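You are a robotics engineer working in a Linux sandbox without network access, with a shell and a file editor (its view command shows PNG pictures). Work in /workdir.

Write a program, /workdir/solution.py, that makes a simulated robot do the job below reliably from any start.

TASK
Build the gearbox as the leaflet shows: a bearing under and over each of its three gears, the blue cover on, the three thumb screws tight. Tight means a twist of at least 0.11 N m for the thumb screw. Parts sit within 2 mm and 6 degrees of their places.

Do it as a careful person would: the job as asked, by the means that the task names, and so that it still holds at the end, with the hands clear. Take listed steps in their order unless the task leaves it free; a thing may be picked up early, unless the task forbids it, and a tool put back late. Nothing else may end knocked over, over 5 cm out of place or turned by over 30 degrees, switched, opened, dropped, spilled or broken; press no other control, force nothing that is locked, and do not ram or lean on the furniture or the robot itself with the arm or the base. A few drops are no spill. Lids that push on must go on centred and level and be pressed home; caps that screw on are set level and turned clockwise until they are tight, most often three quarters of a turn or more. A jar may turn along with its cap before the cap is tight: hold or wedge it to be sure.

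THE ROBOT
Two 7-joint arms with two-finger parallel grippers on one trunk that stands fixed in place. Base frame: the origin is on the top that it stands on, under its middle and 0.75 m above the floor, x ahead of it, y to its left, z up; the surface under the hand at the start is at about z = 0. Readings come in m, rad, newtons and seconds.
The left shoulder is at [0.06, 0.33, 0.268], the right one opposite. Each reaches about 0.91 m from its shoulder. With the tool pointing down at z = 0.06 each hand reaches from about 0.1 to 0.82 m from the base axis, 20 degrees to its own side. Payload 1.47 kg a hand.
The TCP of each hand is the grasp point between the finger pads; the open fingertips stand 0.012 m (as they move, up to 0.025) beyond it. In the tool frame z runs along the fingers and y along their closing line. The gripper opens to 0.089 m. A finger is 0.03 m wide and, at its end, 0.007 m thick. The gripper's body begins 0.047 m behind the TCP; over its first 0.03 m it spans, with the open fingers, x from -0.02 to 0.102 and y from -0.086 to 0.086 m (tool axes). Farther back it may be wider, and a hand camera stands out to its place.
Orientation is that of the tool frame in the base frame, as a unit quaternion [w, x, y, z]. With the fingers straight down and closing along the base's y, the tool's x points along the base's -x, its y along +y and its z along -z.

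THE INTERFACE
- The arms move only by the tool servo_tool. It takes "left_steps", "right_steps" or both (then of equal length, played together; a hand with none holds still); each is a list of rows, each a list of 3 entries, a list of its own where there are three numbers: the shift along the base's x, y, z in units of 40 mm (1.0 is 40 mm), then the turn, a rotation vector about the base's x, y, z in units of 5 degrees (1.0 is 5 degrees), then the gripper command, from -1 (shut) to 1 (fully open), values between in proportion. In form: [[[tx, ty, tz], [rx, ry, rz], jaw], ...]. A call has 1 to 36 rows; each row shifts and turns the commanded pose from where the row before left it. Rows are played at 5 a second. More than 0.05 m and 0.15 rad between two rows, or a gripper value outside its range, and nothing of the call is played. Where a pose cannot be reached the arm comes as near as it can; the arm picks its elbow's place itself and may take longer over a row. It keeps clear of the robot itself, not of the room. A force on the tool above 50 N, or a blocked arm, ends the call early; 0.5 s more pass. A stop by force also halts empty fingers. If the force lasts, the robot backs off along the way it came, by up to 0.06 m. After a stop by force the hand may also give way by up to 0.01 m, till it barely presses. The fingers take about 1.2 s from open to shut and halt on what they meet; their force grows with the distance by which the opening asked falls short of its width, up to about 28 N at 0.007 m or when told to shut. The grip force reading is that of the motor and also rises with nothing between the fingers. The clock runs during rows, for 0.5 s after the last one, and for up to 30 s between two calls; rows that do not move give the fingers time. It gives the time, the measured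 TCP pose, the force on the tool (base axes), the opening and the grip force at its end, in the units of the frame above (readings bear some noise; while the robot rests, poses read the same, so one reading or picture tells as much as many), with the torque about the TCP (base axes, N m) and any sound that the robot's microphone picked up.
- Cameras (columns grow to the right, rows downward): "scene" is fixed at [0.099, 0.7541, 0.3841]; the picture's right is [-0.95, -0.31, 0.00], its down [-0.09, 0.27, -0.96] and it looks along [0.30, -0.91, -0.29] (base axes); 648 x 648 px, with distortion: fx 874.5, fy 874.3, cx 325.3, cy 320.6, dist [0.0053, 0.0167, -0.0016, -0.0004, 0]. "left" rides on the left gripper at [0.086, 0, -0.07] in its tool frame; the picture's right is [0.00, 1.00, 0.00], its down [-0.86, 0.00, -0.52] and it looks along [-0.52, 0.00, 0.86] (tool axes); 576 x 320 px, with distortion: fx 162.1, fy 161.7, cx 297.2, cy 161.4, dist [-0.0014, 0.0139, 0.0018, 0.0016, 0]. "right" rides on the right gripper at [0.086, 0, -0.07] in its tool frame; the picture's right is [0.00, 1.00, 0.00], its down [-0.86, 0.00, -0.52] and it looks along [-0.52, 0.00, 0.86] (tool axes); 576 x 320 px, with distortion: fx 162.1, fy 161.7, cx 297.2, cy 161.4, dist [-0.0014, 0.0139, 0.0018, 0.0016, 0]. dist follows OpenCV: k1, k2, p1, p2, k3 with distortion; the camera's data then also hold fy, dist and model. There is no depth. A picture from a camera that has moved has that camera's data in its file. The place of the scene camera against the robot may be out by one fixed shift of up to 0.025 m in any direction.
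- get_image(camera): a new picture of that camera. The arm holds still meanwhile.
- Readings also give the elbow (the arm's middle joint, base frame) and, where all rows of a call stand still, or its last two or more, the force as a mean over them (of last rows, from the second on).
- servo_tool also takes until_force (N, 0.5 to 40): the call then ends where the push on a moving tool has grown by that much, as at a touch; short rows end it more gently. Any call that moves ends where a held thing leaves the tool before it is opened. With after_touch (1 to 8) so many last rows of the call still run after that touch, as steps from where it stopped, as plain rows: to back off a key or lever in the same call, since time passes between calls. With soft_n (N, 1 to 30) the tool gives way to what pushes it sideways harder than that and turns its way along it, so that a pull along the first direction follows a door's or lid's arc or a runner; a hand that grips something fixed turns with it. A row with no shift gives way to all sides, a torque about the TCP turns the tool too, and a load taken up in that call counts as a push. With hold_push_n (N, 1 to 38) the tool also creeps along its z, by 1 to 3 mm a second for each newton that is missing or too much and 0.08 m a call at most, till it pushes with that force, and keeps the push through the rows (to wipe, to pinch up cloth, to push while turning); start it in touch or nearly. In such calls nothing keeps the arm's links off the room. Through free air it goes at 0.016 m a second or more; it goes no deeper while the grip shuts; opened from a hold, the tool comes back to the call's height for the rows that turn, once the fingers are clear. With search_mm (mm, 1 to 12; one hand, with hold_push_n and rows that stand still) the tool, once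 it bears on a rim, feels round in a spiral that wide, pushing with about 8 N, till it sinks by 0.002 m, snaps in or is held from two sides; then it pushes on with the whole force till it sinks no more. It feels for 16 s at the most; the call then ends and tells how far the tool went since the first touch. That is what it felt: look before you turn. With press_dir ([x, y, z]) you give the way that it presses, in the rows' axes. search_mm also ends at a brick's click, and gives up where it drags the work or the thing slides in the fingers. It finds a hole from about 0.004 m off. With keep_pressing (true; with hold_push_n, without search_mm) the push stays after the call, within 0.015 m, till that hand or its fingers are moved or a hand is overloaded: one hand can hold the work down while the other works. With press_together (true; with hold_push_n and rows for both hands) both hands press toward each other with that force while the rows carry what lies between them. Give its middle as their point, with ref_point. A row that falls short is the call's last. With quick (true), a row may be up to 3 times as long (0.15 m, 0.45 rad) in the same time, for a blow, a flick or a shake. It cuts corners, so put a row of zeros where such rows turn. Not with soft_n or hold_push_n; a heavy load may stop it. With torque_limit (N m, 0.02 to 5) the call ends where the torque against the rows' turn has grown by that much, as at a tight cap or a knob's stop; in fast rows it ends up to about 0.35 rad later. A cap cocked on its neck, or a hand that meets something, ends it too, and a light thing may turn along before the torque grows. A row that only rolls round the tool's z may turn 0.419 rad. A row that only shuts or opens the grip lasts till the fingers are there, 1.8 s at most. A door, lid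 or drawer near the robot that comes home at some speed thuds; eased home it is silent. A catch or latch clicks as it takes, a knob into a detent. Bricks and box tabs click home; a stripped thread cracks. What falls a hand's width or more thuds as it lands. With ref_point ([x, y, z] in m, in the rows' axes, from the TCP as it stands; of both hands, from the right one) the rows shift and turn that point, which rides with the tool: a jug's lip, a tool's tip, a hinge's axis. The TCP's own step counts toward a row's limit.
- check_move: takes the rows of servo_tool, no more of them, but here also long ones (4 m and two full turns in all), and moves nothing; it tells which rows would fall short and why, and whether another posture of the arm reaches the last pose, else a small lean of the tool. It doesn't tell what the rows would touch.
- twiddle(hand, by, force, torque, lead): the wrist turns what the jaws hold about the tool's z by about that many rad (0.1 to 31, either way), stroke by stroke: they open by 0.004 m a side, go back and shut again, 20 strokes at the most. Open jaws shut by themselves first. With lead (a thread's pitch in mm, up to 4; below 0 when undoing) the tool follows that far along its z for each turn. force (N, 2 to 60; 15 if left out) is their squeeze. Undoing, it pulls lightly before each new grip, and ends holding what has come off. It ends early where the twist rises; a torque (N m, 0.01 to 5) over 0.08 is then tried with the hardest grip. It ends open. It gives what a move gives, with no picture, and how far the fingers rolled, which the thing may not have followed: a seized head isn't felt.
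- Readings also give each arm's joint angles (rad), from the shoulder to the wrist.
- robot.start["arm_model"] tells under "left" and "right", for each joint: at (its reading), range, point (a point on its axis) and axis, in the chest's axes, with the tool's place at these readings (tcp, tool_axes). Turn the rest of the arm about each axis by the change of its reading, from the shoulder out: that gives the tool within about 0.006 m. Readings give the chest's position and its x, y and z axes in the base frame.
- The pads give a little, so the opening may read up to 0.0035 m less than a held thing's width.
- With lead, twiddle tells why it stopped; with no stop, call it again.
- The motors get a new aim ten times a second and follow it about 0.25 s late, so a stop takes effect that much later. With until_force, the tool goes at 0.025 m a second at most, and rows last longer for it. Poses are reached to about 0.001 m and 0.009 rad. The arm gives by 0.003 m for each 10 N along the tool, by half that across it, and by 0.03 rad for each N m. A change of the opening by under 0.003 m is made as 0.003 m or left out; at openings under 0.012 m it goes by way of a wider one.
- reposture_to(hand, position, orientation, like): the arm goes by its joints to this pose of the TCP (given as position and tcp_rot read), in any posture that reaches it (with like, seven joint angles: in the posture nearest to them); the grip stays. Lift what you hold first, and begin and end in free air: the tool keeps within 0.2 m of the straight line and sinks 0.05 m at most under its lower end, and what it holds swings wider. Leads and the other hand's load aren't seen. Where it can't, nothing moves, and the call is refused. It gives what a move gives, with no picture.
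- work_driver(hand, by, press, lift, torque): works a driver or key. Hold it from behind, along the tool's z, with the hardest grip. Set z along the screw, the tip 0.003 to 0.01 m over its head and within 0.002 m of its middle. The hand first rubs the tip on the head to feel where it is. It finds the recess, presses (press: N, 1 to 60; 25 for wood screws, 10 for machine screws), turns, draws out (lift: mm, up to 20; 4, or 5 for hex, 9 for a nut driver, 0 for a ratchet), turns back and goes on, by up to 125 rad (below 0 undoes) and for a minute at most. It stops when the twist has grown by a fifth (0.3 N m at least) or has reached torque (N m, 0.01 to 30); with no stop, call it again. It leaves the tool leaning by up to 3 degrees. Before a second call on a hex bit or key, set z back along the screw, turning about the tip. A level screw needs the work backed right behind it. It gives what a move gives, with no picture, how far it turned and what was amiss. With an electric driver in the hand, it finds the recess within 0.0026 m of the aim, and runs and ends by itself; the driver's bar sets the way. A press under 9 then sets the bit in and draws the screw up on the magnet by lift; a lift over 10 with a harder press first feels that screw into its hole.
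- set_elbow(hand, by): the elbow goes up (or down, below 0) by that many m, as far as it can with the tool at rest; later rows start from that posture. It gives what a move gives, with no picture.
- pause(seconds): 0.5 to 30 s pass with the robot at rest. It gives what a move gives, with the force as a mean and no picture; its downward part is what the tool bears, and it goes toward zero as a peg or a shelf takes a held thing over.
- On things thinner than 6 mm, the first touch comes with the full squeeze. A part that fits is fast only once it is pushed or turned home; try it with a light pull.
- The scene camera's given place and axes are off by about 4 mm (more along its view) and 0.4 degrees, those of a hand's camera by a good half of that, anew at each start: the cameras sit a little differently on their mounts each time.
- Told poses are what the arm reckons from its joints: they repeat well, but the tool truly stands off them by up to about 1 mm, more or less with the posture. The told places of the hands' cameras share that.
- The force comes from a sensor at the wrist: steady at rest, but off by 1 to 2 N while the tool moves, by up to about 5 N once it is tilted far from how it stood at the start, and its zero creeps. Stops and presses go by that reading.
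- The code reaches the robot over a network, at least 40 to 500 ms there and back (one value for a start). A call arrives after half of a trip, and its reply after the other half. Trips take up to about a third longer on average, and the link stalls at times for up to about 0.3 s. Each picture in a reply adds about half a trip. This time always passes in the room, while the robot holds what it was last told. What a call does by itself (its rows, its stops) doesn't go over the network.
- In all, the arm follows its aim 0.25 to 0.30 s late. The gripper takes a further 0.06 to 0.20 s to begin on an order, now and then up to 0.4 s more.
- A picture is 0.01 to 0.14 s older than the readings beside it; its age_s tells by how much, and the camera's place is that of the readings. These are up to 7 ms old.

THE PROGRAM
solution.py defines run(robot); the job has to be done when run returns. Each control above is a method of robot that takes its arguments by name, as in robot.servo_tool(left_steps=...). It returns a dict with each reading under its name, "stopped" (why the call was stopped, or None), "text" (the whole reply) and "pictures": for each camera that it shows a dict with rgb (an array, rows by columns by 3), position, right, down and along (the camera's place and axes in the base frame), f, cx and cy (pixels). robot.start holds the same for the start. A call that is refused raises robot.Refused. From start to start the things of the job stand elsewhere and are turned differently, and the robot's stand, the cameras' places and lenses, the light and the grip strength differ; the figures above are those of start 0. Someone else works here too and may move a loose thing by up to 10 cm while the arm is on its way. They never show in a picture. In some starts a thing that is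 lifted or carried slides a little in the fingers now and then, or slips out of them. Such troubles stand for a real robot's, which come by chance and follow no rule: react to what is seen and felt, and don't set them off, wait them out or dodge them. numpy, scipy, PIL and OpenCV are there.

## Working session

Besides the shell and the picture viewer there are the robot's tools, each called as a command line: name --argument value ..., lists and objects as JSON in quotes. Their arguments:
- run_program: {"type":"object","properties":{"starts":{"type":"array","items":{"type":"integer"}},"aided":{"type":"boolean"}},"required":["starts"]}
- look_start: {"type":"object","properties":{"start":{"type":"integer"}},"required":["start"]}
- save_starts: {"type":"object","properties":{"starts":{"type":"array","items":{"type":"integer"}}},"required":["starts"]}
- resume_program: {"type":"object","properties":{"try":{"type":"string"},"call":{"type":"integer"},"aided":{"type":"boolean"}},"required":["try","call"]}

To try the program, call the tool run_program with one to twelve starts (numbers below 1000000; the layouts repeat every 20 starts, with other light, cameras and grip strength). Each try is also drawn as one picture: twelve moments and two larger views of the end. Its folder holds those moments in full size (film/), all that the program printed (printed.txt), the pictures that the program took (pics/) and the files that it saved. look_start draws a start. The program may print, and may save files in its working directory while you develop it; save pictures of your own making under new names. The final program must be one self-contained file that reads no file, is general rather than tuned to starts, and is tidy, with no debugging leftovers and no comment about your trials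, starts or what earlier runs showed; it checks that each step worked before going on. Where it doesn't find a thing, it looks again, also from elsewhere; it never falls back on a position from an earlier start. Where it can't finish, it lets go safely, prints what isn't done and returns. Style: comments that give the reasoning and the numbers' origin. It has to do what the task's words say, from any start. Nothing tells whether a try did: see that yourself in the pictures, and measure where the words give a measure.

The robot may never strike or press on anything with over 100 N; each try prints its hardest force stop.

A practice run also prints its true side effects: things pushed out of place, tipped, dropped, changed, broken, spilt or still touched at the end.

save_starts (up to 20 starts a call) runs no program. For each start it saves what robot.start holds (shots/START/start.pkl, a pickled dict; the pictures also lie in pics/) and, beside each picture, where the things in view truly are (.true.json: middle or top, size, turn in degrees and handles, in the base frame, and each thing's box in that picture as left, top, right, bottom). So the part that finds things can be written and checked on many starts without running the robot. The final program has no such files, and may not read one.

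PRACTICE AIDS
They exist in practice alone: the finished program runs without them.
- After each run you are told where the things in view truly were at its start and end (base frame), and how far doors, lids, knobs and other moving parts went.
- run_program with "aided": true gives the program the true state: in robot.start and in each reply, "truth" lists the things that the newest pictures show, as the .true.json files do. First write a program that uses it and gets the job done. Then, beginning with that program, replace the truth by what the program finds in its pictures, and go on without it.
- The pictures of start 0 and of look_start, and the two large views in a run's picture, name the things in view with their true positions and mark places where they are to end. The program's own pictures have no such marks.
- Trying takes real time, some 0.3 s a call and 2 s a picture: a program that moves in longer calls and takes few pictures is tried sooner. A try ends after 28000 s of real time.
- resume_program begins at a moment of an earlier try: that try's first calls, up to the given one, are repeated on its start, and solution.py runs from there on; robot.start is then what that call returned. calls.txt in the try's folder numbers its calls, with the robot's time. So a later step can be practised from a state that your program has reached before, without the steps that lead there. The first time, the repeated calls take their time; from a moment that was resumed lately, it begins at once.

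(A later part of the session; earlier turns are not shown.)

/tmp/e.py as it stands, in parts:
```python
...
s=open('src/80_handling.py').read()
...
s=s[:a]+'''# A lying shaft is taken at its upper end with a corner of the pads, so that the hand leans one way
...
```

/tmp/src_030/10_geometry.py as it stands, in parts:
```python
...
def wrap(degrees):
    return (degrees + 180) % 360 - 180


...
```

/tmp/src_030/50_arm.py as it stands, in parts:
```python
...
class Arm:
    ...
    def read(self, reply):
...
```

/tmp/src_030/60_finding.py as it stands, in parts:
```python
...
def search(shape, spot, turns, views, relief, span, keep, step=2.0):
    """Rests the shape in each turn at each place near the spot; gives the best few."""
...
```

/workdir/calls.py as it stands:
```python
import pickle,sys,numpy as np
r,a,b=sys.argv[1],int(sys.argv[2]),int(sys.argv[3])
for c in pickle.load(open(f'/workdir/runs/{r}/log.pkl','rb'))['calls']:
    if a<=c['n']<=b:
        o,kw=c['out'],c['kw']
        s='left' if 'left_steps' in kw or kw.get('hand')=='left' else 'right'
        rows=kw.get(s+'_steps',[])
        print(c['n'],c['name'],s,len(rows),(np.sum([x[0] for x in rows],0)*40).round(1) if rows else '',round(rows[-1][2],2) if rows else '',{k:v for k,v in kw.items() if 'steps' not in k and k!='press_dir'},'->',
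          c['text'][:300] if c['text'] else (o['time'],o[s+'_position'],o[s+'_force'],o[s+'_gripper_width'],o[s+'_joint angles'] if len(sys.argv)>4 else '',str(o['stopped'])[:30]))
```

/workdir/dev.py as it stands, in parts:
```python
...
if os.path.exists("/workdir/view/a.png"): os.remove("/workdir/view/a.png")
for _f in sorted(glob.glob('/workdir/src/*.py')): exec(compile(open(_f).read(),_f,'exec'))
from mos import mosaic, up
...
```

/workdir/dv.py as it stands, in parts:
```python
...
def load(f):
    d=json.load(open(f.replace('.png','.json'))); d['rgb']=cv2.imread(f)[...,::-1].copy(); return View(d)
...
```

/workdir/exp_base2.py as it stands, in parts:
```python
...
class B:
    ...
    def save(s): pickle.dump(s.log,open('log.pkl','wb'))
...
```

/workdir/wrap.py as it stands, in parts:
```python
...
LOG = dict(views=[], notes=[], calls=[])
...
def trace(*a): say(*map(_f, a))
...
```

```bash
cd /workdir && python3 calls.py 030_start228 799 828 | cut -c1-260; ls runs/027_start208 runs/029_start208; cat runs/029_start208/printed.txt | head -40
```

```text
799 servo_tool left 3 [0. 0. 0.] -1.0 {} -> (1119.6, [0.3178, 0.1947, 0.0467], [1.5, 0.2, -0.1], 0.0159, '', 'None')
800 servo_tool left 5 [-0. -0. 12.] -1.0 {} -> (1121.4, [0.3171, 0.1946, 0.0587], [1.1, 0.2, -0.7], 0.0159, '', 'None')
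801 servo_tool left 21 [ 14.3 -63.4  42.8] -1.0 {} -> (1126.3, [0.3323, 0.1316, 0.1011], [0.3, -0.2, 0.5], 0.0159, '', 'None')
803 servo_tool left 3 [  0.    0.  -12.8] -1.0 {} -> (1128.1, [0.3317, 0.1313, 0.0887], [0.3, -0.3, 0.5], 0.0159, '', 'None')
804 servo_tool left 2 [-0.6 -0.5 -0.4] -1.0 {} -> (1129.2, [0.332, 0.1313, 0.0877], [0.2, -0.4, 0.4], 0.0159, '', 'None')
805 servo_tool left 2 [-0.9 -0.5  0.6] -1.0 {} -> (1130.3, [0.3303, 0.1309, 0.0881], [0.6, -0.2, 0.3], 0.0159, '', 'None')
806 servo_tool left 2 [ 0.8 -0.1  0.2] -1.0 {} -> (1131.5, [0.3309, 0.13, 0.0893], [0.5, -0.3, 0.4], 0.0159, '', 'None')
807 servo_tool left 2 [ 0.2  0.8 -1. ] -1.0 {} -> (1132.6, [0.3318, 0.131, 0.0883], [0.5, -0.4, 0.5], 0.0159, '', 'None')
808 servo_tool left 12 [  0.    0.  -11.5] -1.0 {'until_force': 2.5} -> (1134.5, [0.3318, 0.1312, 0.0838], [0.5, -0.6, 0.3], 0.0159, '', 'stopped in row 6 (left hand): ')
809 servo_tool left 2 [-0.  -0.   4.5] -1.0 {} -> (1135.6, [0.3309, 0.1319, 0.088], [0.4, -0.4, 0.1], 0.0159, '', 'None')
810 servo_tool left 2 [ 0.9 -0.7  0.3] -1.0 {} -> (1136.8, [0.3319, 0.1305, 0.0889], [0.4, -0.7, 0.3], 0.0159, '', 'None')
811 servo_tool left 2 [ 0.   0.8 -0.6] -1.0 {} -> (1137.9, [0.3328, 0.1314, 0.0878], [0.5, -0.5, 0.1], 0.0159, '', 'None')
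812 servo_tool left 2 [-0.9 -0.1  0.5] -1.0 {} -> (1139.0, [0.3314, 0.1312, 0.0888], [0.1, -0.5, 0.0], 0.0159, '', 'None')
813 servo_tool left 2 [ 0.5  0.1 -0.5] -1.0 {} -> (1140.1, [0.3316, 0.1312, 0.088], [0.4, -0.3, 0.2], 0.0159, '', 'None')
814 servo_tool left 2 [0.3 0.1 0.3] -1.0 {} -> (1141.2, [0.3319, 0.1319, 0.0887], [0.4, -0.3, 0.5], 0.0159, '', 'None')
815 servo_tool left 12 [  0.    0.  -11.5] -1.0 {'until_force': 2.5} -> (1144.4, [0.3322, 0.1312, 0.0766], [0.3, -0.4, 0.2], 0.0159, '', 'None')
816 servo_tool left 3 [0. 0. 0.] -0.53 {} -> (1145.9, [0.3323, 0.1312, 0.0766], [0.3, -0.2, 0.3], 0.0203, '', 'None')
817 servo_tool left 8 [ 0.  -0.  39.4] -0.53 {} -> (1148.2, [0.3324, 0.1317, 0.1153], [0.3, -0.4, 0.1], 0.0203, '', 'None')
818 servo_tool left 2 [-0. -0. 43.] -0.53 {} -> (1149.5, [0.3317, 0.1313, 0.1593], [0.4, -0.5, 0.5], 0.0203, '', 'None')
819 reposture_to left 0   {'hand': 'left', 'position': [0.3317, 0.1313, 0.15930000000000002], 'orientation': [0.36798583281814945, -0.23999076053357574, 0.8929656214853464, 0.09799622721787676], 'like': [1.0699664864921257, -0.3258415636749408, 0.0, 2.71143865
820 check_move left 8 [29.7 21.6 -9.9] -0.53 {} -> every row is in reach
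821 servo_tool left 8 [29.7 21.6 -9.9] 0.58 {} -> (1154.2, [0.3619, 0.153, 0.1493], [-0.3, -0.9, -0.5], 0.0699, '', 'None')
822 reposture_to left 0   {'hand': 'left', 'position': [0.3619, 0.153, 0.1493], 'orientation': [0.0019999030070561793, -0.3599825412701123, 0.9329547527917078, -0.0019999030070561793], 'like': [0.530516477201236, -0.29856960847154385, 0.0, 2.5899103458361936, 
823 check_move left 2 [ -0.2  -0.6 -54.3] 0.58 {} -> every row is in reach
824 servo_tool left 3 [ -0.2  -0.6 -54.3] 0.58 {} -> (1157.3, [0.3615, 0.1526, 0.0947], [-0.7, -0.5, -0.3], 0.0699, '', 'None')
826 check_move left 12 [-18.    2.7   0.5] 0.58 {} -> every row is in reach
827 servo_tool left 12 [-18.    2.7   0.5] 0.58 {} -> (1161.0, [0.3441, 0.1551, 0.0946], [0.1, -0.7, -0.5], 0.0699, '', 'None')
runs/027_start208:
calls.txt
film
film.png
pics
printed.txt
solution.py

runs/029_start208:
calls.txt
film
film.png
pics
printed.txt
solution.py
down [0.3333, 0.1307, 0.0758] [-1.8, -1.7, -1.5] None {'cover': ([0.351, 0.082, 0.045], -91.0, 0), 'screw': ([0.352, 0.141, 0.055], -161.0, 0)}
more 0 [0.3333, 0.1306, 0.0754] [-1.9, -1.1, -1.0] stop {'cover': ([0.351, 0.081, 0.045], -91.0, 0), 'screw': ([0.352, 0.141, 0.055], -161.0, 0)}
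more 1 [0.3334, 0.1305, 0.0754] [-1.6, -1.5, -1.1] stop {'cover': ([0.351, 0.081, 0.045], -91.0, 0), 'screw': ([0.352, 0.141, 0.055], -161.0, 0)}
more 2 [0.3334, 0.1305, 0.0754] [-1.9, -1.4, -0.9] stop {'cover': ([0.351, 0.081, 0.045], -91.0, 0), 'screw': ([0.352, 0.141, 0.055], -161.0, 0)}
more 3 [0.3334, 0.1304, 0.0754] [-2.0, -1.5, -0.9] stop {'cover': ([0.351, 0.081, 0.045], -91.0, 0), 'screw': ([0.352, 0.141, 0.055], -161.0, 0)}
open [0.3334, 0.1303, 0.0754] [-2.7, -1.4, 0.4] None {'cover': ([0.35, 0.081, 0.045], -90.0, 0), 'screw': ([0.351, 0.141, 0.044], -39.0, 0)}
up [0.3327, 0.1305, 0.1146] [-1.7, -1.1, -1.2] None {'cover': ([0.35, 0.081, 0.045], -90.0, 0), 'screw': ([0.351, 0.141, 0.044], -39.0, 0)}
```

```bash
cd /workdir && cp solution.py /tmp/solution_dev_030.py && cat > solution.py <<'EOF'
import numpy as np, pickle
from PIL import Image
CALLS = {c['n']: c for c in pickle.load(open('/workdir/runs/030_start228/log.pkl','rb'))['calls']}
def run(robot):
    def show(tag, o=None):
        r = robot.get_image(camera='scene')
        Image.fromarray(r['pictures']['scene']['rgb']).save('s_%s.png' % tag)
        r2 = robot.get_image(camera='left')
        Image.fromarray(r2['pictures']['left']['rgb']).save('l_%s.png' % tag)
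        t = r['truth']
        print(tag, o and (o['left_position'], o['left_force'], o['left_gripper_width'], o['stopped']), [(x.get('name'), x.get('middle'), x.get('size'), x.get('turn')) for x in t if 'screw' in x.get('name','') and abs(x['middle'][1]-0.14)<0.14] )
    show('807')
    for n in range(808, 820):
        c = CALLS[n]
        o = getattr(robot, c['name'])(**c['kw'])
        if n in (808, 814, 815, 816, 817, 818, 819): show(str(n), o)
EOF
python3 - <<'EOF'
import json,glob
f=sorted(glob.glob('/workdir/shots/0/pics/*scene*.true.json'))[0]
print(open(f).read()[:900])
EOF
```

```text
{"time_s": 0.0, "things": [{"name": "large bearing", "centre": [0.265, 0.055, 0.028], "size": [0.024, 0.024, 0.007], "yaw": -90.0, "tilt": 0, "foot_top_z": [0.024, 0.031], "box": [380, 465, 408, 483]}, {"name": "large bearing", "centre": [0.265, 0.115, 0.028], "size": [0.024, 0.024, 0.007], "yaw": -90.0, "tilt": 0, "foot_top_z": [0.024, 0.031], "box": [361, 496, 391, 517]}, {"name": "small bearing", "centre": [0.265, -0.2, 0.028], "size": [0.019, 0.019, 0.007], "yaw": -90.0, "tilt": 0, "foot_top_z": [0.024, 0.031], "box": [441, 371, 458, 383]}, {"name": "small bearing", "centre": [0.265, -0.25, 0.028], "size": [0.019, 0.019, 0.007], "yaw": -90.0, "tilt": 0, "foot_top_z": [0.024, 0.031], "box": [449, 358, 465, 369]}, {"name": "small bearing", "centre": [0.325, -0.2, 0.028], "size": [0.019, 0.019, 0.007], "yaw": -90.0, "tilt": 0, "foot_top_z": [0.024, 0.031], "box": [389, 366, 406, 377]}, 
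```

```bash
cd /workdir && python3 - <<'EOF'
s=open('solution.py').read()
s=s.replace("""[(x.get('name'), x.get('middle'), x.get('size'), x.get('turn')) for x in t if 'screw' in x.get('name','') and abs(x['middle'][1]-0.14)<0.14] )""","""[(x['centre'], x['tilt'], x['yaw']) for x in t if 'screw' in x['name'] and abs(x['centre'][1]-0.14)<0.12] )""")
s=s.replace("t = r['truth']","t = r['truth'] + r2['truth']")
open('solution.py','w').write(s)
EOF
cat solution.py
```

```text
import numpy as np, pickle
from PIL import Image
CALLS = {c['n']: c for c in pickle.load(open('/workdir/runs/030_start228/log.pkl','rb'))['calls']}
def run(robot):
    def show(tag, o=None):
        r = robot.get_image(camera='scene')
        Image.fromarray(r['pictures']['scene']['rgb']).save('s_%s.png' % tag)
        r2 = robot.get_image(camera='left')
        Image.fromarray(r2['pictures']['left']['rgb']).save('l_%s.png' % tag)
        t = r['truth'] + r2['truth']
        print(tag, o and (o['left_position'], o['left_force'], o['left_gripper_width'], o['stopped']), [(x['centre'], x['tilt'], x['yaw']) for x in t if 'screw' in x['name'] and abs(x['centre'][1]-0.14)<0.12] )
    show('807')
    for n in range(808, 820):
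        c = CALLS[n]
        o = getattr(robot, c['name'])(**c['kw'])
        if n in (808, 814, 815, 816, 817, 818, 819): show(str(n), o)
```

resume_program --try "030_start228" --call 807 --aided true

```text
start 228: the program ran to its end; ended at 1159 s after 28 calls; force stops 0; side effects: none; picture: runs/031_start228/film.png
truly, at the start (base frame, m): large bearing middle [0.265, 0.205, 0.028], turned -90.0 degrees; large bearing middle [0.265, 0.265, 0.028], turned -90.0 degrees; small bearing middle [0.265, -0.05, 0.028], turned -90.0 degrees; small bearing middle [0.265, -0.1, 0.028], turned -90.0 degrees; small bearing middle [0.325, -0.05, 0.028], turned -90.0 degrees; small bearing middle [0.325, -0.1, 0.028], turned -90.0 degrees; differential gear middle [0.195, -0.023, 0.02], turned 120.0 degrees; idler shaft middle [0.39, 0.262, 0.028], turned 132.0 degrees; idler gear middle [0.255, 0.35, 0.005], turned 83.0 degrees; top shaft middle [0.418, 0.014, 0.038], turned -116.0 degrees; gearbox cover middle [0.414, -0.126, 0.032], turned 65.0 degrees; thumb screw middle [0.452, 0.003, 0.024], turned 109.0 degrees; thumb screw middle [0.332, 0.33, 0.024], turned 65.0 degrees; thumb screw middle [0.288, 0.141, 0.024], turned -113.0 degrees; gearbox leaflet middle [0.611, 0.03, 0.133], turned -90.0 degrees; lower gearbox half middle [0.35, 0.081, 0.023], turned -90.0 degrees
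truly, at the end (base frame, m): differential gear middle [0.35, 0.104, 0.036], turned 153.0 degrees; top shaft middle [0.35, 0.041, 0.042], turned -116.0 degrees; gearbox cover middle [0.35, 0.082, 0.045], turned -91.0 degrees; thumb screw middle [0.453, 0.003, 0.024], turned 109.0 degrees; thumb screw middle [0.332, 0.33, 0.024], turned 65.0 degrees; thumb screw middle [0.352, 0.142, 0.047], turned -151.0 degrees; lower gearbox half middle [0.35, 0.082, 0.023], turned -90.0 degrees; gearbox parts board middle [0.35, 0.075, 0.015], turned -90.0 degrees; gearbox leaflet middle [0.611, 0.03, 0.133], turned -90.0 degrees; gear grease tub middle [0.61, -0.47, 0.015], turned -85.0 degrees; copper grease tub middle [0.595, -0.535, 0.015], turned -100.0 degrees
807 None [([0.351, 0.142, 0.068], 0, -168.0), ([0.351, 0.142, 0.068], 0, -168.0)]
808 ([0.3317, 0.1312, 0.0838], [0.3, -0.5, 0.2], 0.0159, "stopped in row 6 (left hand): the force on the tool changed by as much as was asked; the commanded pose now lies on the row's line, as far along as the tool got") [([0.351, 0.142, 0.064], 0, -168.0), ([0.351, 0.142, 0.064], 0, -168.0)]
814 ([0.3323, 0.1316, 0.0889], [0.5, -0.5, 0.1], 0.0159, None) [([0.352, 0.143, 0.069], 0, -168.0), ([0.352, 0.143, 0.069], 0, -168.0)]
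815 ([0.3322, 0.1315, 0.0766], [0.3, -0.5, 0.5], 0.0159, None) [([0.352, 0.143, 0.056], 0, -168.0), ([0.352, 0.143, 0.056], 0, -168.0)]
816 ([0.3322, 0.1315, 0.0766], [0.3, -0.4, 0.5], 0.0203, None) [([0.352, 0.142, 0.047], 3, -151.0), ([0.352, 0.142, 0.047], 3, -151.0)]
817 ([0.3317, 0.1313, 0.1158], [0.2, -0.4, 0.1], 0.0203, None) [([0.352, 0.142, 0.047], 3, -151.0), ([0.352, 0.142, 0.047], 3, -151.0)]
818 ([0.3319, 0.1318, 0.159], [-0.1, -0.2, 0.3], 0.0203, None) [([0.352, 0.142, 0.047], 3, -151.0), ([0.352, 0.142, 0.047], 3, -151.0)]
819 ([0.3326, 0.1313, 0.1596], [0.3, -0.5, 0.4], 0.0203, None) [([0.352, 0.142, 0.047], 3, -151.0), ([0.352, 0.142, 0.047], 3, -151.0)]
```

```bash
cd /workdir && cat > solution.py <<'EOF'
import numpy as np, pickle
from PIL import Image
CALLS = {c['n']: c for c in pickle.load(open('/workdir/runs/030_start228/log.pkl','rb'))['calls']}
def run(robot):
    def show(tag, o=None):
        r = robot.get_image(camera='scene')
        Image.fromarray(r['pictures']['scene']['rgb']).save('s_%s.png' % tag)
        t = r['truth']
        print(tag, o and (o['time'], o['left_position'], o['left_force'], o['left_gripper_width'], str(o['stopped'])[:20], [l for l in o['text'].split('\n') if 'sound' in l or 'hear' in l]), [(x['centre'], x['tilt'], x['yaw']) for x in t if 'screw' in x['name'] and abs(x['centre'][1]-0.14)<0.12] )
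    show('819')
    for n in range(820, 829):
        if n not in CALLS: continue
        c = CALLS[n]
        o = getattr(robot, c['name'])(**c['kw'])
        if c['name'] != 'check_move': show(str(n), o)
EOF
ls runs/030_start228/pics | tail -5; grep -n -E "^ *(81[5-9]|82[0-9]) " runs/030_start228/calls.txt | cut -c1-200; cat runs/030_start228/printed.txt | head -20
```

```text
983_left.png
986_left.json
986_left.png
994_left.json
994_left.png
815:815 1144.4 s servo_tool
816:816 1145.9 s servo_tool
817:817 1148.2 s servo_tool
818:818 1149.5 s servo_tool
819:819 1151.7 s reposture_to
820:820 1151.9 s check_move
821:821 1154.2 s servo_tool
822:822 1155.8 s reposture_to
823:823 1156.0 s check_move
824:824 1157.3 s servo_tool
825:825 1157.5 s get_image
826:826 1157.9 s check_move
827:827 1161.0 s servo_tool
828:828 1161.2 s get_image
829:829 1161.8 s check_move
Trying again: thumb screw 1 has not stayed in its place
The gearbox is built, and its three screws are tight.
calls 1355 sim 2277.4 wall 3568 cpu 116 {'servo_tool': 1847, 'get_image': 111, 'check_move': 68, 'reposture_to': 42, 'twiddle': 1308}
```

resume_program --try "030_start228" --call 819 --aided true

```text
start 228: the program ran to its end; ended at 1163 s after 12 calls; force stops 0; side effects: none; picture: runs/032_start228/film.png
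truly, at the start (base frame, m): large bearing middle [0.265, 0.205, 0.028], turned -90.0 degrees; large bearing middle [0.265, 0.265, 0.028], turned -90.0 degrees; small bearing middle [0.265, -0.05, 0.028], turned -90.0 degrees; small bearing middle [0.265, -0.1, 0.028], turned -90.0 degrees; small bearing middle [0.325, -0.05, 0.028], turned -90.0 degrees; small bearing middle [0.325, -0.1, 0.028], turned -90.0 degrees; differential gear middle [0.195, -0.023, 0.02], turned 120.0 degrees; idler shaft middle [0.39, 0.262, 0.028], turned 132.0 degrees; idler gear middle [0.255, 0.35, 0.005], turned 83.0 degrees; top shaft middle [0.418, 0.014, 0.038], turned -116.0 degrees; gearbox cover middle [0.414, -0.126, 0.032], turned 65.0 degrees; thumb screw middle [0.452, 0.003, 0.024], turned 109.0 degrees; thumb screw middle [0.332, 0.33, 0.024], turned 65.0 degrees; thumb screw middle [0.288, 0.141, 0.024], turned -113.0 degrees; gearbox leaflet middle [0.611, 0.03, 0.133], turned -90.0 degrees; lower gearbox half middle [0.35, 0.081, 0.023], turned -90.0 degrees
truly, at the end (base frame, m): differential gear middle [0.35, 0.103, 0.036], turned 152.0 degrees; top shaft middle [0.35, 0.04, 0.042], turned -117.0 degrees; gearbox cover middle [0.35, 0.081, 0.045], turned -89.0 degrees; thumb screw middle [0.453, 0.003, 0.024], turned 109.0 degrees; thumb screw middle [0.332, 0.33, 0.024], turned 65.0 degrees; thumb screw middle [0.228, 0.097, 0.024], turned 112.0 degrees; lower gearbox half middle [0.35, 0.082, 0.023], turned -90.0 degrees; gearbox parts board middle [0.35, 0.075, 0.015], turned -90.0 degrees; gearbox leaflet middle [0.611, 0.03, 0.133], turned -90.0 degrees; gear grease tub middle [0.61, -0.47, 0.015], turned -85.0 degrees; copper grease tub middle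 [0.595, -0.535, 0.015], turned -100.0 degrees
819 None [([0.228, 0.097, 0.024], 90, 112.0)]
821 (1154.7, [0.3617, 0.1528, 0.1498], [-0.4, -0.6, -0.4], 0.0699, 'None', []) [([0.228, 0.097, 0.024], 90, 112.0)]
822 (1156.8, [0.3618, 0.1531, 0.1484], [-0.5, -0.8, -0.7], 0.0699, 'None', []) [([0.228, 0.097, 0.024], 90, 112.0)]
824 (1158.9, [0.3618, 0.1524, 0.0948], [-0.4, -0.8, -0.5], 0.0699, 'None', []) [([0.228, 0.097, 0.024], 90, 112.0)]
827 (1162.8, [0.3441, 0.1553, 0.0949], [-0.4, -0.7, -0.6], 0.0699, 'None', []) [([0.228, 0.097, 0.024], 90, 112.0)]
```

```bash
cd /workdir && cat > solution.py <<'EOF'
import numpy as np, pickle
from PIL import Image
CALLS = {c['n']: c for c in pickle.load(open('/workdir/runs/030_start228/log.pkl','rb'))['calls']}
def run(robot):
    def show(tag, o=None):
        r = robot.get_image(camera='scene')
        Image.fromarray(r['pictures']['scene']['rgb']).save('s_%s.png' % tag)
        t = r['truth']
        print(tag, o and (o['time'], o['left_position'], o['left_force'], o['left_gripper_width'], str(o['stopped'])[:20]), [(x['centre'], x['tilt'], x['yaw']) for x in t if 'screw' in x['name'] and abs(x['centre'][1]-0.14)<0.12] )
    show('816')
    for k in range(8):
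        o = robot.servo_tool(left_steps=CALLS[817]['kw']['left_steps'][k:k+1])
        show('817_%d' % k, o)
EOF
```

```text
(no output)
```

resume_program --try "030_start228" --call 816 --aided true

```text
start 228: the program ran to its end; ended at 1158 s after 17 calls; force stops 0; side effects: none; picture: runs/033_start228/film.png
truly, at the start (base frame, m): large bearing middle [0.265, 0.205, 0.028], turned -90.0 degrees; large bearing middle [0.265, 0.265, 0.028], turned -90.0 degrees; small bearing middle [0.265, -0.05, 0.028], turned -90.0 degrees; small bearing middle [0.265, -0.1, 0.028], turned -90.0 degrees; small bearing middle [0.325, -0.05, 0.028], turned -90.0 degrees; small bearing middle [0.325, -0.1, 0.028], turned -90.0 degrees; differential gear middle [0.195, -0.023, 0.02], turned 120.0 degrees; idler shaft middle [0.39, 0.262, 0.028], turned 132.0 degrees; idler gear middle [0.255, 0.35, 0.005], turned 83.0 degrees; top shaft middle [0.418, 0.014, 0.038], turned -116.0 degrees; gearbox cover middle [0.414, -0.126, 0.032], turned 65.0 degrees; thumb screw middle [0.452, 0.003, 0.024], turned 109.0 degrees; thumb screw middle [0.332, 0.33, 0.024], turned 65.0 degrees; thumb screw middle [0.288, 0.141, 0.024], turned -113.0 degrees; gearbox leaflet middle [0.611, 0.03, 0.133], turned -90.0 degrees; lower gearbox half middle [0.35, 0.081, 0.023], turned -90.0 degrees
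truly, at the end (base frame, m): differential gear middle [0.35, 0.103, 0.036], turned 152.0 degrees; top shaft middle [0.35, 0.04, 0.042], turned -117.0 degrees; gearbox cover middle [0.35, 0.081, 0.045], turned -89.0 degrees; thumb screw middle [0.453, 0.003, 0.024], turned 109.0 degrees; thumb screw middle [0.332, 0.33, 0.024], turned 65.0 degrees; thumb screw middle [0.228, 0.097, 0.024], turned 112.0 degrees; lower gearbox half middle [0.35, 0.082, 0.023], turned -90.0 degrees; gearbox parts board middle [0.35, 0.075, 0.015], turned -90.0 degrees; gearbox leaflet middle [0.611, 0.03, 0.133], turned -90.0 degrees; gear grease tub middle [0.61, -0.47, 0.015], turned -85.0 degrees; copper grease tub middle [0.595, -0.535, 0.015], turned -100.0 degrees
816 None [([0.228, 0.097, 0.024], 90, 112.0)]
817_0 (1147.4, [0.3323, 0.1315, 0.0819], [0.4, -0.3, 0.4], 0.0203, 'None') [([0.228, 0.097, 0.024], 90, 112.0)]
817_1 (1148.9, [0.3323, 0.1315, 0.0857], [0.2, -0.3, 0.2], 0.0203, 'None') [([0.228, 0.097, 0.024], 90, 112.0)]
817_2 (1150.3, [0.3321, 0.1316, 0.0915], [0.2, -0.5, 0.2], 0.0203, 'None') [([0.228, 0.097, 0.024], 90, 112.0)]
817_3 (1151.8, [0.332, 0.1318, 0.0961], [0.4, -0.6, 0.2], 0.0203, 'None') [([0.228, 0.097, 0.024], 90, 112.0)]
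817_4 (1153.3, [0.3319, 0.1314, 0.1011], [0.2, -0.2, 0.1], 0.0203, 'None') [([0.228, 0.097, 0.024], 90, 112.0)]
817_5 (1154.8, [0.3321, 0.1318, 0.1059], [0.3, -0.4, 0.4], 0.0203, 'None') [([0.228, 0.097, 0.024], 90, 112.0)]
817_6 (1156.3, [0.3321, 0.1316, 0.1105], [-0.1, -0.7, 0.2], 0.0203, 'None') [([0.228, 0.097, 0.024], 90, 112.0)]
817_7 (1157.8, [0.3318, 0.132, 0.116], [0.1, -0.5, 0.2], 0.0203, 'None') [([0.228, 0.097, 0.024], 90, 112.0)]
```

```bash
cd /workdir && cat > solution.py <<'EOF'
import numpy as np, pickle
from PIL import Image
CALLS = {c['n']: c for c in pickle.load(open('/workdir/runs/030_start228/log.pkl','rb'))['calls']}
def run(robot):
    def show(tag, o=None):
        r = robot.get_image(camera='scene')
        Image.fromarray(r['pictures']['scene']['rgb']).save('s_%s.png' % tag)
        t = r['truth']
        print(tag, o and (o['time'], o['left_position'], o['left_force'], o['left_gripper_width'], str(o['stopped'])[:20]), [(x['centre'], x['tilt'], x['yaw']) for x in t if 'screw' in x['name'] and abs(x['centre'][1]-0.14)<0.12] )
    print([(x['centre'], x['tilt'], x['yaw']) for x in robot.start.get('truth', []) if 'screw' in x['name']])
    show('815')
    o = robot.servo_tool(left_steps=CALLS[816]['kw']['left_steps'][:1])
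    show('816a', o)
    show('816b')
    show('816c')
EOF
```

```text
(no output)
```

resume_program --try "030_start228" --call 815 --aided true

```text
start 228: the program ran to its end; ended at 1148 s after 5 calls; force stops 0; side effects: none; picture: runs/034_start228/film.png
truly, at the start (base frame, m): large bearing middle [0.265, 0.205, 0.028], turned -90.0 degrees; large bearing middle [0.265, 0.265, 0.028], turned -90.0 degrees; small bearing middle [0.265, -0.05, 0.028], turned -90.0 degrees; small bearing middle [0.265, -0.1, 0.028], turned -90.0 degrees; small bearing middle [0.325, -0.05, 0.028], turned -90.0 degrees; small bearing middle [0.325, -0.1, 0.028], turned -90.0 degrees; differential gear middle [0.195, -0.023, 0.02], turned 120.0 degrees; idler shaft middle [0.39, 0.262, 0.028], turned 132.0 degrees; idler gear middle [0.255, 0.35, 0.005], turned 83.0 degrees; top shaft middle [0.418, 0.014, 0.038], turned -116.0 degrees; gearbox cover middle [0.414, -0.126, 0.032], turned 65.0 degrees; thumb screw middle [0.452, 0.003, 0.024], turned 109.0 degrees; thumb screw middle [0.332, 0.33, 0.024], turned 65.0 degrees; thumb screw middle [0.288, 0.141, 0.024], turned -113.0 degrees; gearbox leaflet middle [0.611, 0.03, 0.133], turned -90.0 degrees; lower gearbox half middle [0.35, 0.081, 0.023], turned -90.0 degrees
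truly, at the end (base frame, m): differential gear middle [0.35, 0.103, 0.036], turned 152.0 degrees; top shaft middle [0.35, 0.04, 0.042], turned -117.0 degrees; gearbox cover middle [0.35, 0.081, 0.045], turned -90.0 degrees; thumb screw middle [0.453, 0.003, 0.024], turned 109.0 degrees; thumb screw middle [0.332, 0.33, 0.024], turned 65.0 degrees; thumb screw middle [0.35, 0.142, 0.044], turned -164.0 degrees; lower gearbox half middle [0.35, 0.082, 0.023], turned -90.0 degrees; gearbox parts board middle [0.35, 0.075, 0.015], turned -90.0 degrees; gearbox leaflet middle [0.611, 0.03, 0.133], turned -90.0 degrees; gear grease tub middle [0.61, -0.47, 0.015], turned -85.0 degrees; copper grease tub middle [0.595, -0.535, 0.015], turned -100.0 degrees
[([0.453, 0.003, 0.024], 90, 109.0), ([0.332, 0.33, 0.024], 90, 65.0), ([0.352, 0.143, 0.056], 1, -168.0)]
815 None [([0.352, 0.143, 0.056], 1, -168.0)]
816a (1146.0, [0.3323, 0.1314, 0.0765], [0.5, -0.3, 0.5], 0.0203, 'None') [([0.35, 0.142, 0.044], 0, -164.0)]
816b None [([0.35, 0.142, 0.044], 0, -164.0)]
816c None [([0.35, 0.142, 0.044], 0, -164.0)]
```

```bash
cd /workdir && grep -h "SETBACK" runs/02[0-6]_*/trace.txt runs/030_*/trace.txt | sed 's/^#[0-9]* t[0-9]* //; s/\[.*//' | sort | uniq -c | sort -rn; python3 - <<'EOF'
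import glob,re,collections
st=collections.defaultdict(list)
for f in sorted(glob.glob('/workdir/runs/02[3-6]_*/trace.txt')+glob.glob('/workdir/runs/030_*/trace.txt')):
    cur=None;n=0;out=[]
    for l in open(f):
        m=re.search(r'found thumb screw (\d)',l)
        if m: cur=int(m.group(1)); n=0
        if 'feel probe' in l: n+=1
        m=re.search(r'seated thumb screw \[(.*)\] (\S+)',l)
        if m and n: 
            v=[float(x) for x in m.group(1).split()]
            st[cur].append((n,v[2],float(m.group(2)))); out.append((cur,n,v[2],float(m.group(2)))); n=0
    print(f.split('/')[3],out)
for k in st: print(k,len(st[k]),sum(x[0]>1 for x in st[k]),sum(x[1]>1.2 for x in st[k]))
EOF
```

```text
     22 SETBACK the hand did not get to a free place 
     18 SETBACK the small bearing slipped out of the fingers 
     15 SETBACK the idler shaft slipped out of the fingers 
     14 SETBACK the thumb screw slipped out of the fingers 
     11 SETBACK the hands cannot get at the top shaft 
     11 SETBACK the differential gear slipped out of the fingers 
      8 SETBACK the top shaft slipped out of the fingers 
      6 SETBACK the hands cannot get at the small bearing 
      6 SETBACK the fingers met something beside the thumb screw 
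      6 SETBACK the fingers did not close on the large bearing as they should 
      5 SETBACK thumb screw 2 has not stayed in its place 
      5 SETBACK the large bearing slipped out of the fingers 
      5 SETBACK the hands cannot get at the large bearing 
      4 SETBACK the fingers did not close on the small bearing as they should 
      2 SETBACK thumb screw 1 has not stayed in its place 
      2 SETBACK the thumb screw has moved 
      2 SETBACK the idler gear slipped out of the fingers 
      2 SETBACK the fingers did not close on the thumb screw as they should 
      2 SETBACK the cover slipped out of the fingers 
      1 SETBACK the top shaft's upper bearing does not go in 
      1 SETBACK the thumb screw had to be dragged 
      1 SETBACK the small bearing has moved 
      1 SETBACK the idler's upper bearing does not go in 
      1 SETBACK the idler shaft has not stayed in its place 
      1 SETBACK the idler gear has moved 
      1 SETBACK the hands cannot get at the thumb screw 
      1 SETBACK the cover does not go in 
023_start100 []
023_start110 []
023_start112 []
023_start113 []
023_start118 []
023_start119 []
024_start118 [(1, 1, -0.42, 0.58), (2, 1, -0.68, 0.55), (3, 1, -0.39, 0.72)]
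024_start200 [(1, 1, -0.29, 0.64), (2, 1, -0.56, 0.55), (3, 1, -0.09, 0.74)]
024_start204 [(1, 1, -0.6, 0.67), (2, 1, -0.61, 0.61), (3, 1, -0.12, 0.72)]
024_start210 [(1, 1, -0.35, 0.75), (2, 1, -0.2, 0.63), (3, 1, -0.22, 0.73)]
024_start212 [(1, 1, -0.4, 0.78), (2, 1, -0.39, 0.67), (3, 1, -0.26, 0.66)]
024_start218 [(1, 1, -0.57, 0.6), (2, 1, -0.68, 0.6), (3, 1, -0.65, 0.71)]
025_start201 [(1, 1, -0.39, 0.6), (2, 2, -0.6, 0.65), (3, 1, -0.38, 0.63)]
025_start202 [(1, 1, -0.35, 0.77), (2, 1, -0.48, 0.65), (3, 1, -0.59, 0.77)]
025_start203 [(1, 1, -0.28, 0.74), (2, 1, -0.49, 0.59), (3, 1, -0.07, 0.67)]
025_start205 [(1, 1, -0.14, 0.57), (2, 1, 0.82, 0.64), (3, 1, -0.4, 0.66)]
025_start206 [(1, 1, -0.62, 0.6), (2, 1, -0.67, 0.62), (3, 1, -0.24, 0.69)]
025_start207 [(1, 1, -0.53, 0.64), (2, 1, -0.24, 0.75), (3, 1, -0.26, 0.65)]
025_start208 [(1, 1, 0.14, 0.07), (1, 1, -0.31, 0.6), (2, 1, -0.51, 0.8), (3, 1, -0.58, 0.75)]
026_start209 [(1, 1, -0.45, 0.57), (2, 1, -0.51, 0.81), (3, 1, -0.15, 0.72)]
026_start211 [(1, 1, -0.48, 0.6), (2, 1, -0.26, 0.68), (3, 2, -0.4, 0.74)]
026_start213 [(1, 1, -0.75, 0.67), (2, 1, -0.25, 0.56), (3, 1, -0.51, 0.72)]
026_start214 [(1, 1, -0.41, 0.68), (2, 1, -0.24, 0.56), (3, 1, -0.29, 0.7)]
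026_start215 [(1, 1, -0.4, 0.58), (2, 1, -0.06, 0.74), (3, 1, -0.18, 0.71)]
026_start216 [(1, 1, -0.57, 0.56), (2, 2, -0.55, 0.56), (3, 1, -0.07, 0.67)]
026_start217 [(1, 1, -0.59, 0.62), (2, 1, -0.4, 0.73), (3, 1, -0.61, 0.7)]
030_start219 [(1, 1, -0.56, 0.62), (2, 1, -0.35, 0.65), (3, 1, -0.33, 0.77)]
030_start227 [(1, 1, -0.48, 0.59), (2, 1, -0.34, 0.71), (3, 1, -0.11, 0.64)]
030_start228 [(1, 2, 0.27, 0.06), (1, 1, -0.28, 0.61), (2, 2, 1.33, 0.82), (3, 1, -0.19, 0.74)]
030_start231 [(1, 1, -0.42, 0.59), (2, 2, -0.32, 0.73), (3, 1, -0.4, 0.76)]
030_start232 [(1, 1, -0.48, 0.59), (2, 1, -0.39, 0.76), (3, 1, -0.45, 0.71)]
030_start236 [(1, 1, -0.44, 0.6), (2, 1, -0.42, 0.64), (3, 3, -0.16, 0.66)]
030_start238 [(1, 1, -0.26, 0.58), (2, 1, -0.54, 0.55), (3, 1, -0.23, 0.74)]
1 29 1 0
2 27 4 1
3 27 2 0
```

```bash
cd /workdir && sed -n '/checkpoint 11/,/checkpoint 12/p' runs/025_start208/trace.txt | cut -c1-200; ls runs | grep -E "start(8|108|208|228)$"; grep -h "has not stayed" runs/*/trace.txt | wc -l; grep -l "thumb screw . has not stayed" runs/*/trace.txt
```

```text
#759 t1072 === checkpoint 11
#768 t1085 examined thumb screw [-61.51  66.16  24.  ] [-0.92  0.4   0.  ] 0.48 True moved 0.14 [762, 765, 768]
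#768 t1085 found thumb screw 1 [-61.51  66.16  24.  ] [-0.92  0.4   0.  ] 0.48
#768 t1085 no plan thumb screw 12 2
#784 t1115 plan thumb screw right 4.24 0 pick [0. 0.]/-24 place [0. 0.]/-120 14.0 4 [ 0.    0.   19.01]
#786 t1118 take thumb screw [-0.86 -0.06  0.  ] 0.55 0.48 True
#791 t1126 gripped 4.4 [-0.14  0.14 -0.55] [0.9, 0.3, 0.0]
#807 t1152 examined thumb screw [-40.38 100.2   24.  ] [0.51 0.86 0.  ] 0.5 True moved 0.63 [801, 804, 807]
#807 t1152 found thumb screw 1 [-40.38 100.2   24.  ] [0.51 0.86 0.  ] 0.5
#823 t1177 plan thumb screw left 4.01 0 pick [-39.  23.]/60 place [ 22. -39.]/30 26.0 16 [-10.     0.    20.95]
#825 t1180 take thumb screw [-0.2   0.11  0.  ] 0.59 0.5 True
#829 t1186 gripped 15.6 [ 0.23  0.02 -0.03] [-1.5, -0.9, -1.3]
#832 t1193 load thumb screw 15.6 [0.57 0.67] [ 0.15 -0.63 -1.68] True
#832 t1193 housing [ 0.68  0.14 29.  ] -0.68 0.68 True
#838 t1203   feel probe 0 [ 0.5  -0.42 -0.62] [-1.5, -1.2, -1.1] 15.6
#851 t1221 seated thumb screw [0.42 0.27 0.14] 0.07
#860 t1234 seated thumb screw [-0.06  1.    0.2 ] 0.07
#860 t1234 SETBACK thumb screw 1 has not stayed in its place [-13.48  63.11  79.86]
#866 t1241 seated thumb screw [ 0.29  0.15 -0.08] 0.1
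#875 t1253 seated thumb screw [0.38 0.14 0.2 ] 0.08
#881 t1261 seated thumb screw [-0.22  0.07 -0.17] 0.16
#890 t1276 seated thumb screw [-0.28  0.9   0.27] 0.07
#896 t1282 seated thumb screw [-0.11  0.2  -0.06] -0.02
#905 t1297 seated thumb screw [ 0.77  0.02 -0.8 ] 0.03
#927 t1321 stock [-13.48  63.11  79.86] 1 [908, 927] 
      thumb screw [-89.86  42.23  24.  ] [0.99 0.12 0.  ] 0.45
#936 t1345 examined thumb screw [-89.87  42.67  24.  ] [0.99 0.12 0.  ] 0.51 True moved 0.44 [930, 933, 936]
#942 t1352 seated cover [-0.16 -0.79  0.27] 0.76
#951 t1365 examined thumb screw [-89.89  42.96  24.  ] [0.99 0.16 0.  ] 0.53 True moved 0.29 [945, 948, 951]
#951 t1365 found thumb screw 1 [-89.89  42.96  24.  ] [0.99 0.16 0.  ] 0.53
#951 t1365 no plan thumb screw 0 0
#959 t1380 plan thumb screw left 5.43 0 pick [0. 0.]/-171 place [0. 0.]/-120 26.0 16 [-7.    0.   19.45]
#961 t1383 take thumb screw [ 0.7  -0.37  0.  ] 0.59 0.53 True
#967 t1393 gripped 15.6 [ 0.21  0.45 -0.69] [-1.8, -1.8, -0.9]
#983 t1416 examined thumb screw [39.59 99.96 24.  ] [0.51 0.86 0.  ] 0.55 True moved 1.2 [977, 980, 983]
#983 t1416 found thumb screw 1 [39.59 99.96 24.  ] [0.51 0.86 0.  ] 0.55
#988 t1423 plan thumb screw left 2.96 0 pick [-39.  23.]/59 place [ 22. -39.]/29 26.0 16 [-10.     0.    20.95]
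#990 t1426 take thumb screw [ 0.41 -0.24  0.  ] 0.59 0.55 True
#996 t1435 gripped 15.6 [-0.07 -0.57  0.07] [-1.3, -2.0, -0.5]
#999 t1442 load thumb screw 15.6 [0.64 0.71] [-0.11 -0.18  0.02] True
#999 t1442 housing [ 0.64 -0.46 29.  ] -0.17 0.69 True
#1005 t1452   feel probe 0 [ 0.58 -0.04 -0.06] [-1.5, -1.6, -0.9] 15.6
#1018 t1470 seated thumb screw [-0.67  0.04 -0.31] 0.6
#1018 t1470 === checkpoint 12
017_start8
022_start108
025_start208
027_start208
028_start208
029_start208
030_start228
031_start228
032_start228
033_start228
034_start228
9
runs/021_start11/trace.txt
runs/025_start208/trace.txt
runs/030_start228/trace.txt
```

```bash
cd /workdir && cp -r src /tmp/src_034 && cat > strip.py <<'EOF'
"""src/*.py without the development traces -> stdout"""
import glob, re
text = ''.join(open(f).read() for f in sorted(glob.glob('/workdir/src/*.py')))
text = re.sub(r'\n    def show\(tag\):\n.*\n', '', text)
print(''.join(l for l in text.splitlines(True) if not re.match(r"\s*(trace\(|show\(|LOG\[)", l)), end='')
EOF
cat > build.sh <<'EOF'
#!/bin/bash
# build.sh [exp/file.py]  -> solution.py (with the dev wrapper if an experiment is named)
cd /workdir
if [ -n "$1" ]; then cat src/*.py wrap.py "$1" > solution.py; else python3 strip.py > solution.py; fi
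python3 -c "import ast;ast.parse(open('solution.py').read())" && wc -l solution.py
EOF
./build.sh; awk 'length>120{print FILENAME":"NR": "length": "$0}' solution.py; python3 -m pyflakes solution.py 2>&1 | head; python3 - <<'EOF'
import ast,re,collections
s=open('/workdir/solution.py').read()
t=ast.parse(s)
names=collections.Counter(re.findall(r'[A-Za-z_][A-Za-z_0-9]*',s))
for n in ast.walk(t):
    if isinstance(n,(ast.FunctionDef,ast.ClassDef)) and names[n.name]==1: print('unused def',n.name)
    if isinstance(n,ast.Name) and isinstance(n.ctx,ast.Store) and names[n.id]==1: print('unused name',n.id,n.lineno)
    if isinstance(n,ast.Attribute) and isinstance(n.ctx,ast.Store): 
        loads=[m for m in ast.walk(t) if isinstance(m,ast.Attribute) and m.attr==n.attr and isinstance(m.ctx,ast.Load)]
        if not loads: print('attr never read',n.attr,n.lineno)
    if isinstance(n,(ast.Import,ast.ImportFrom)):
        for a in n.names:
            nm=a.asname or a.name
            if not any(isinstance(m,ast.Name) and m.id==nm for m in ast.walk(t)): print('unused import',nm)
    if isinstance(n,ast.FunctionDef):
        st={m.id for m in ast.walk(n) if isinstance(m,ast.Name) and isinstance(m.ctx,ast.Store)}|{a.arg for a in n.args.args}
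        ld={m.id for m in ast.walk(n) if isinstance(m,ast.Name) and isinstance(m.ctx,ast.Load)}
        if st-ld-{'_','self'}: print('unused local',n.name,st-ld-{'_','self'})
EOF
```

```text
2169 solution.py
solution.py:482: 126:             matched = self.align(stiffness(5, 0.8), (4.5, 3.5, 2, 2)) if rough else self.align(stiffness(1.5, 0.25), (3.5, 2))
solution.py:862: 121:                                                   orientation=[w, *xyz], like=self.joints.unwound(self.angles).tolist()))
solution.py:1073: 127:         edges = sample(as_pairs(view.edges * view.free * (0.4 + 0.6 * view.novel)), as_pairs(uv[:, None] + shifts[:, :, None]))
solution.py:1583: 121:                     ranked = sorted(((cost + c + abs(w - wrist) / 150, tool) for c, w, tool in ends), key=lambda o: o[0])
solution.py:1597: 126:                 np.sum(other.pick.R * plan.pick.R) > 2.85 and np.sum(other.place.R * plan.place.R) > 2.7 for other in before):
solution.py:1668: 122:     for cell in sorted(cells[relief.headroom(cells[:, None] + around, 4) > -0.5], key=lambda c: np.linalg.norm(c - near)):
solution.py:1669: 131:         if all(np.linalg.norm(cell - other) > 90 for other in found) and all(np.linalg.norm(cell - other) > 35 for other in spent):
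solution.py:1690: 124:         R = (turn(X, sign * (90 - tilt)) if endwise else turn(Y, sign * tilt) @ swing(HAND_DOWN @ held.axis, Z)) @ HAND_DOWN
solution.py:1759: 125:                if other is not thing and np.linalg.norm(other.middle - thing.middle) < (100 if other.shape is COVER else 50))
solution.py:1881: 126:     Step("the top shaft's lower bearing", SMALL_BEARING, (*TOP_SEAT, FLOOR), by_top(19, 7, 4, -6), spins=(-90,), **IN_POCKET),
solution.py:1987: 123:         there = [thing for thing in bench.loose if thing.shape is step.shape and np.linalg.norm(thing.middle - middle) < 8]
solution.py:1991: 126:             if seen_in_place(bench, step) and (step.shape not in (SMALL_BEARING, LARGE_BEARING) or pressed_home(bench, step)):
solution.py:2001: 123:         if step in bench.done and not any(other.rests_on(step) for other in bench.done) and not seen_in_place(bench, step):
python3.13: No module named pyflakes
unused import re
unused local find_cover {'count'}
unused def __call__
unused def __matmul__
attr never read reply 772
```

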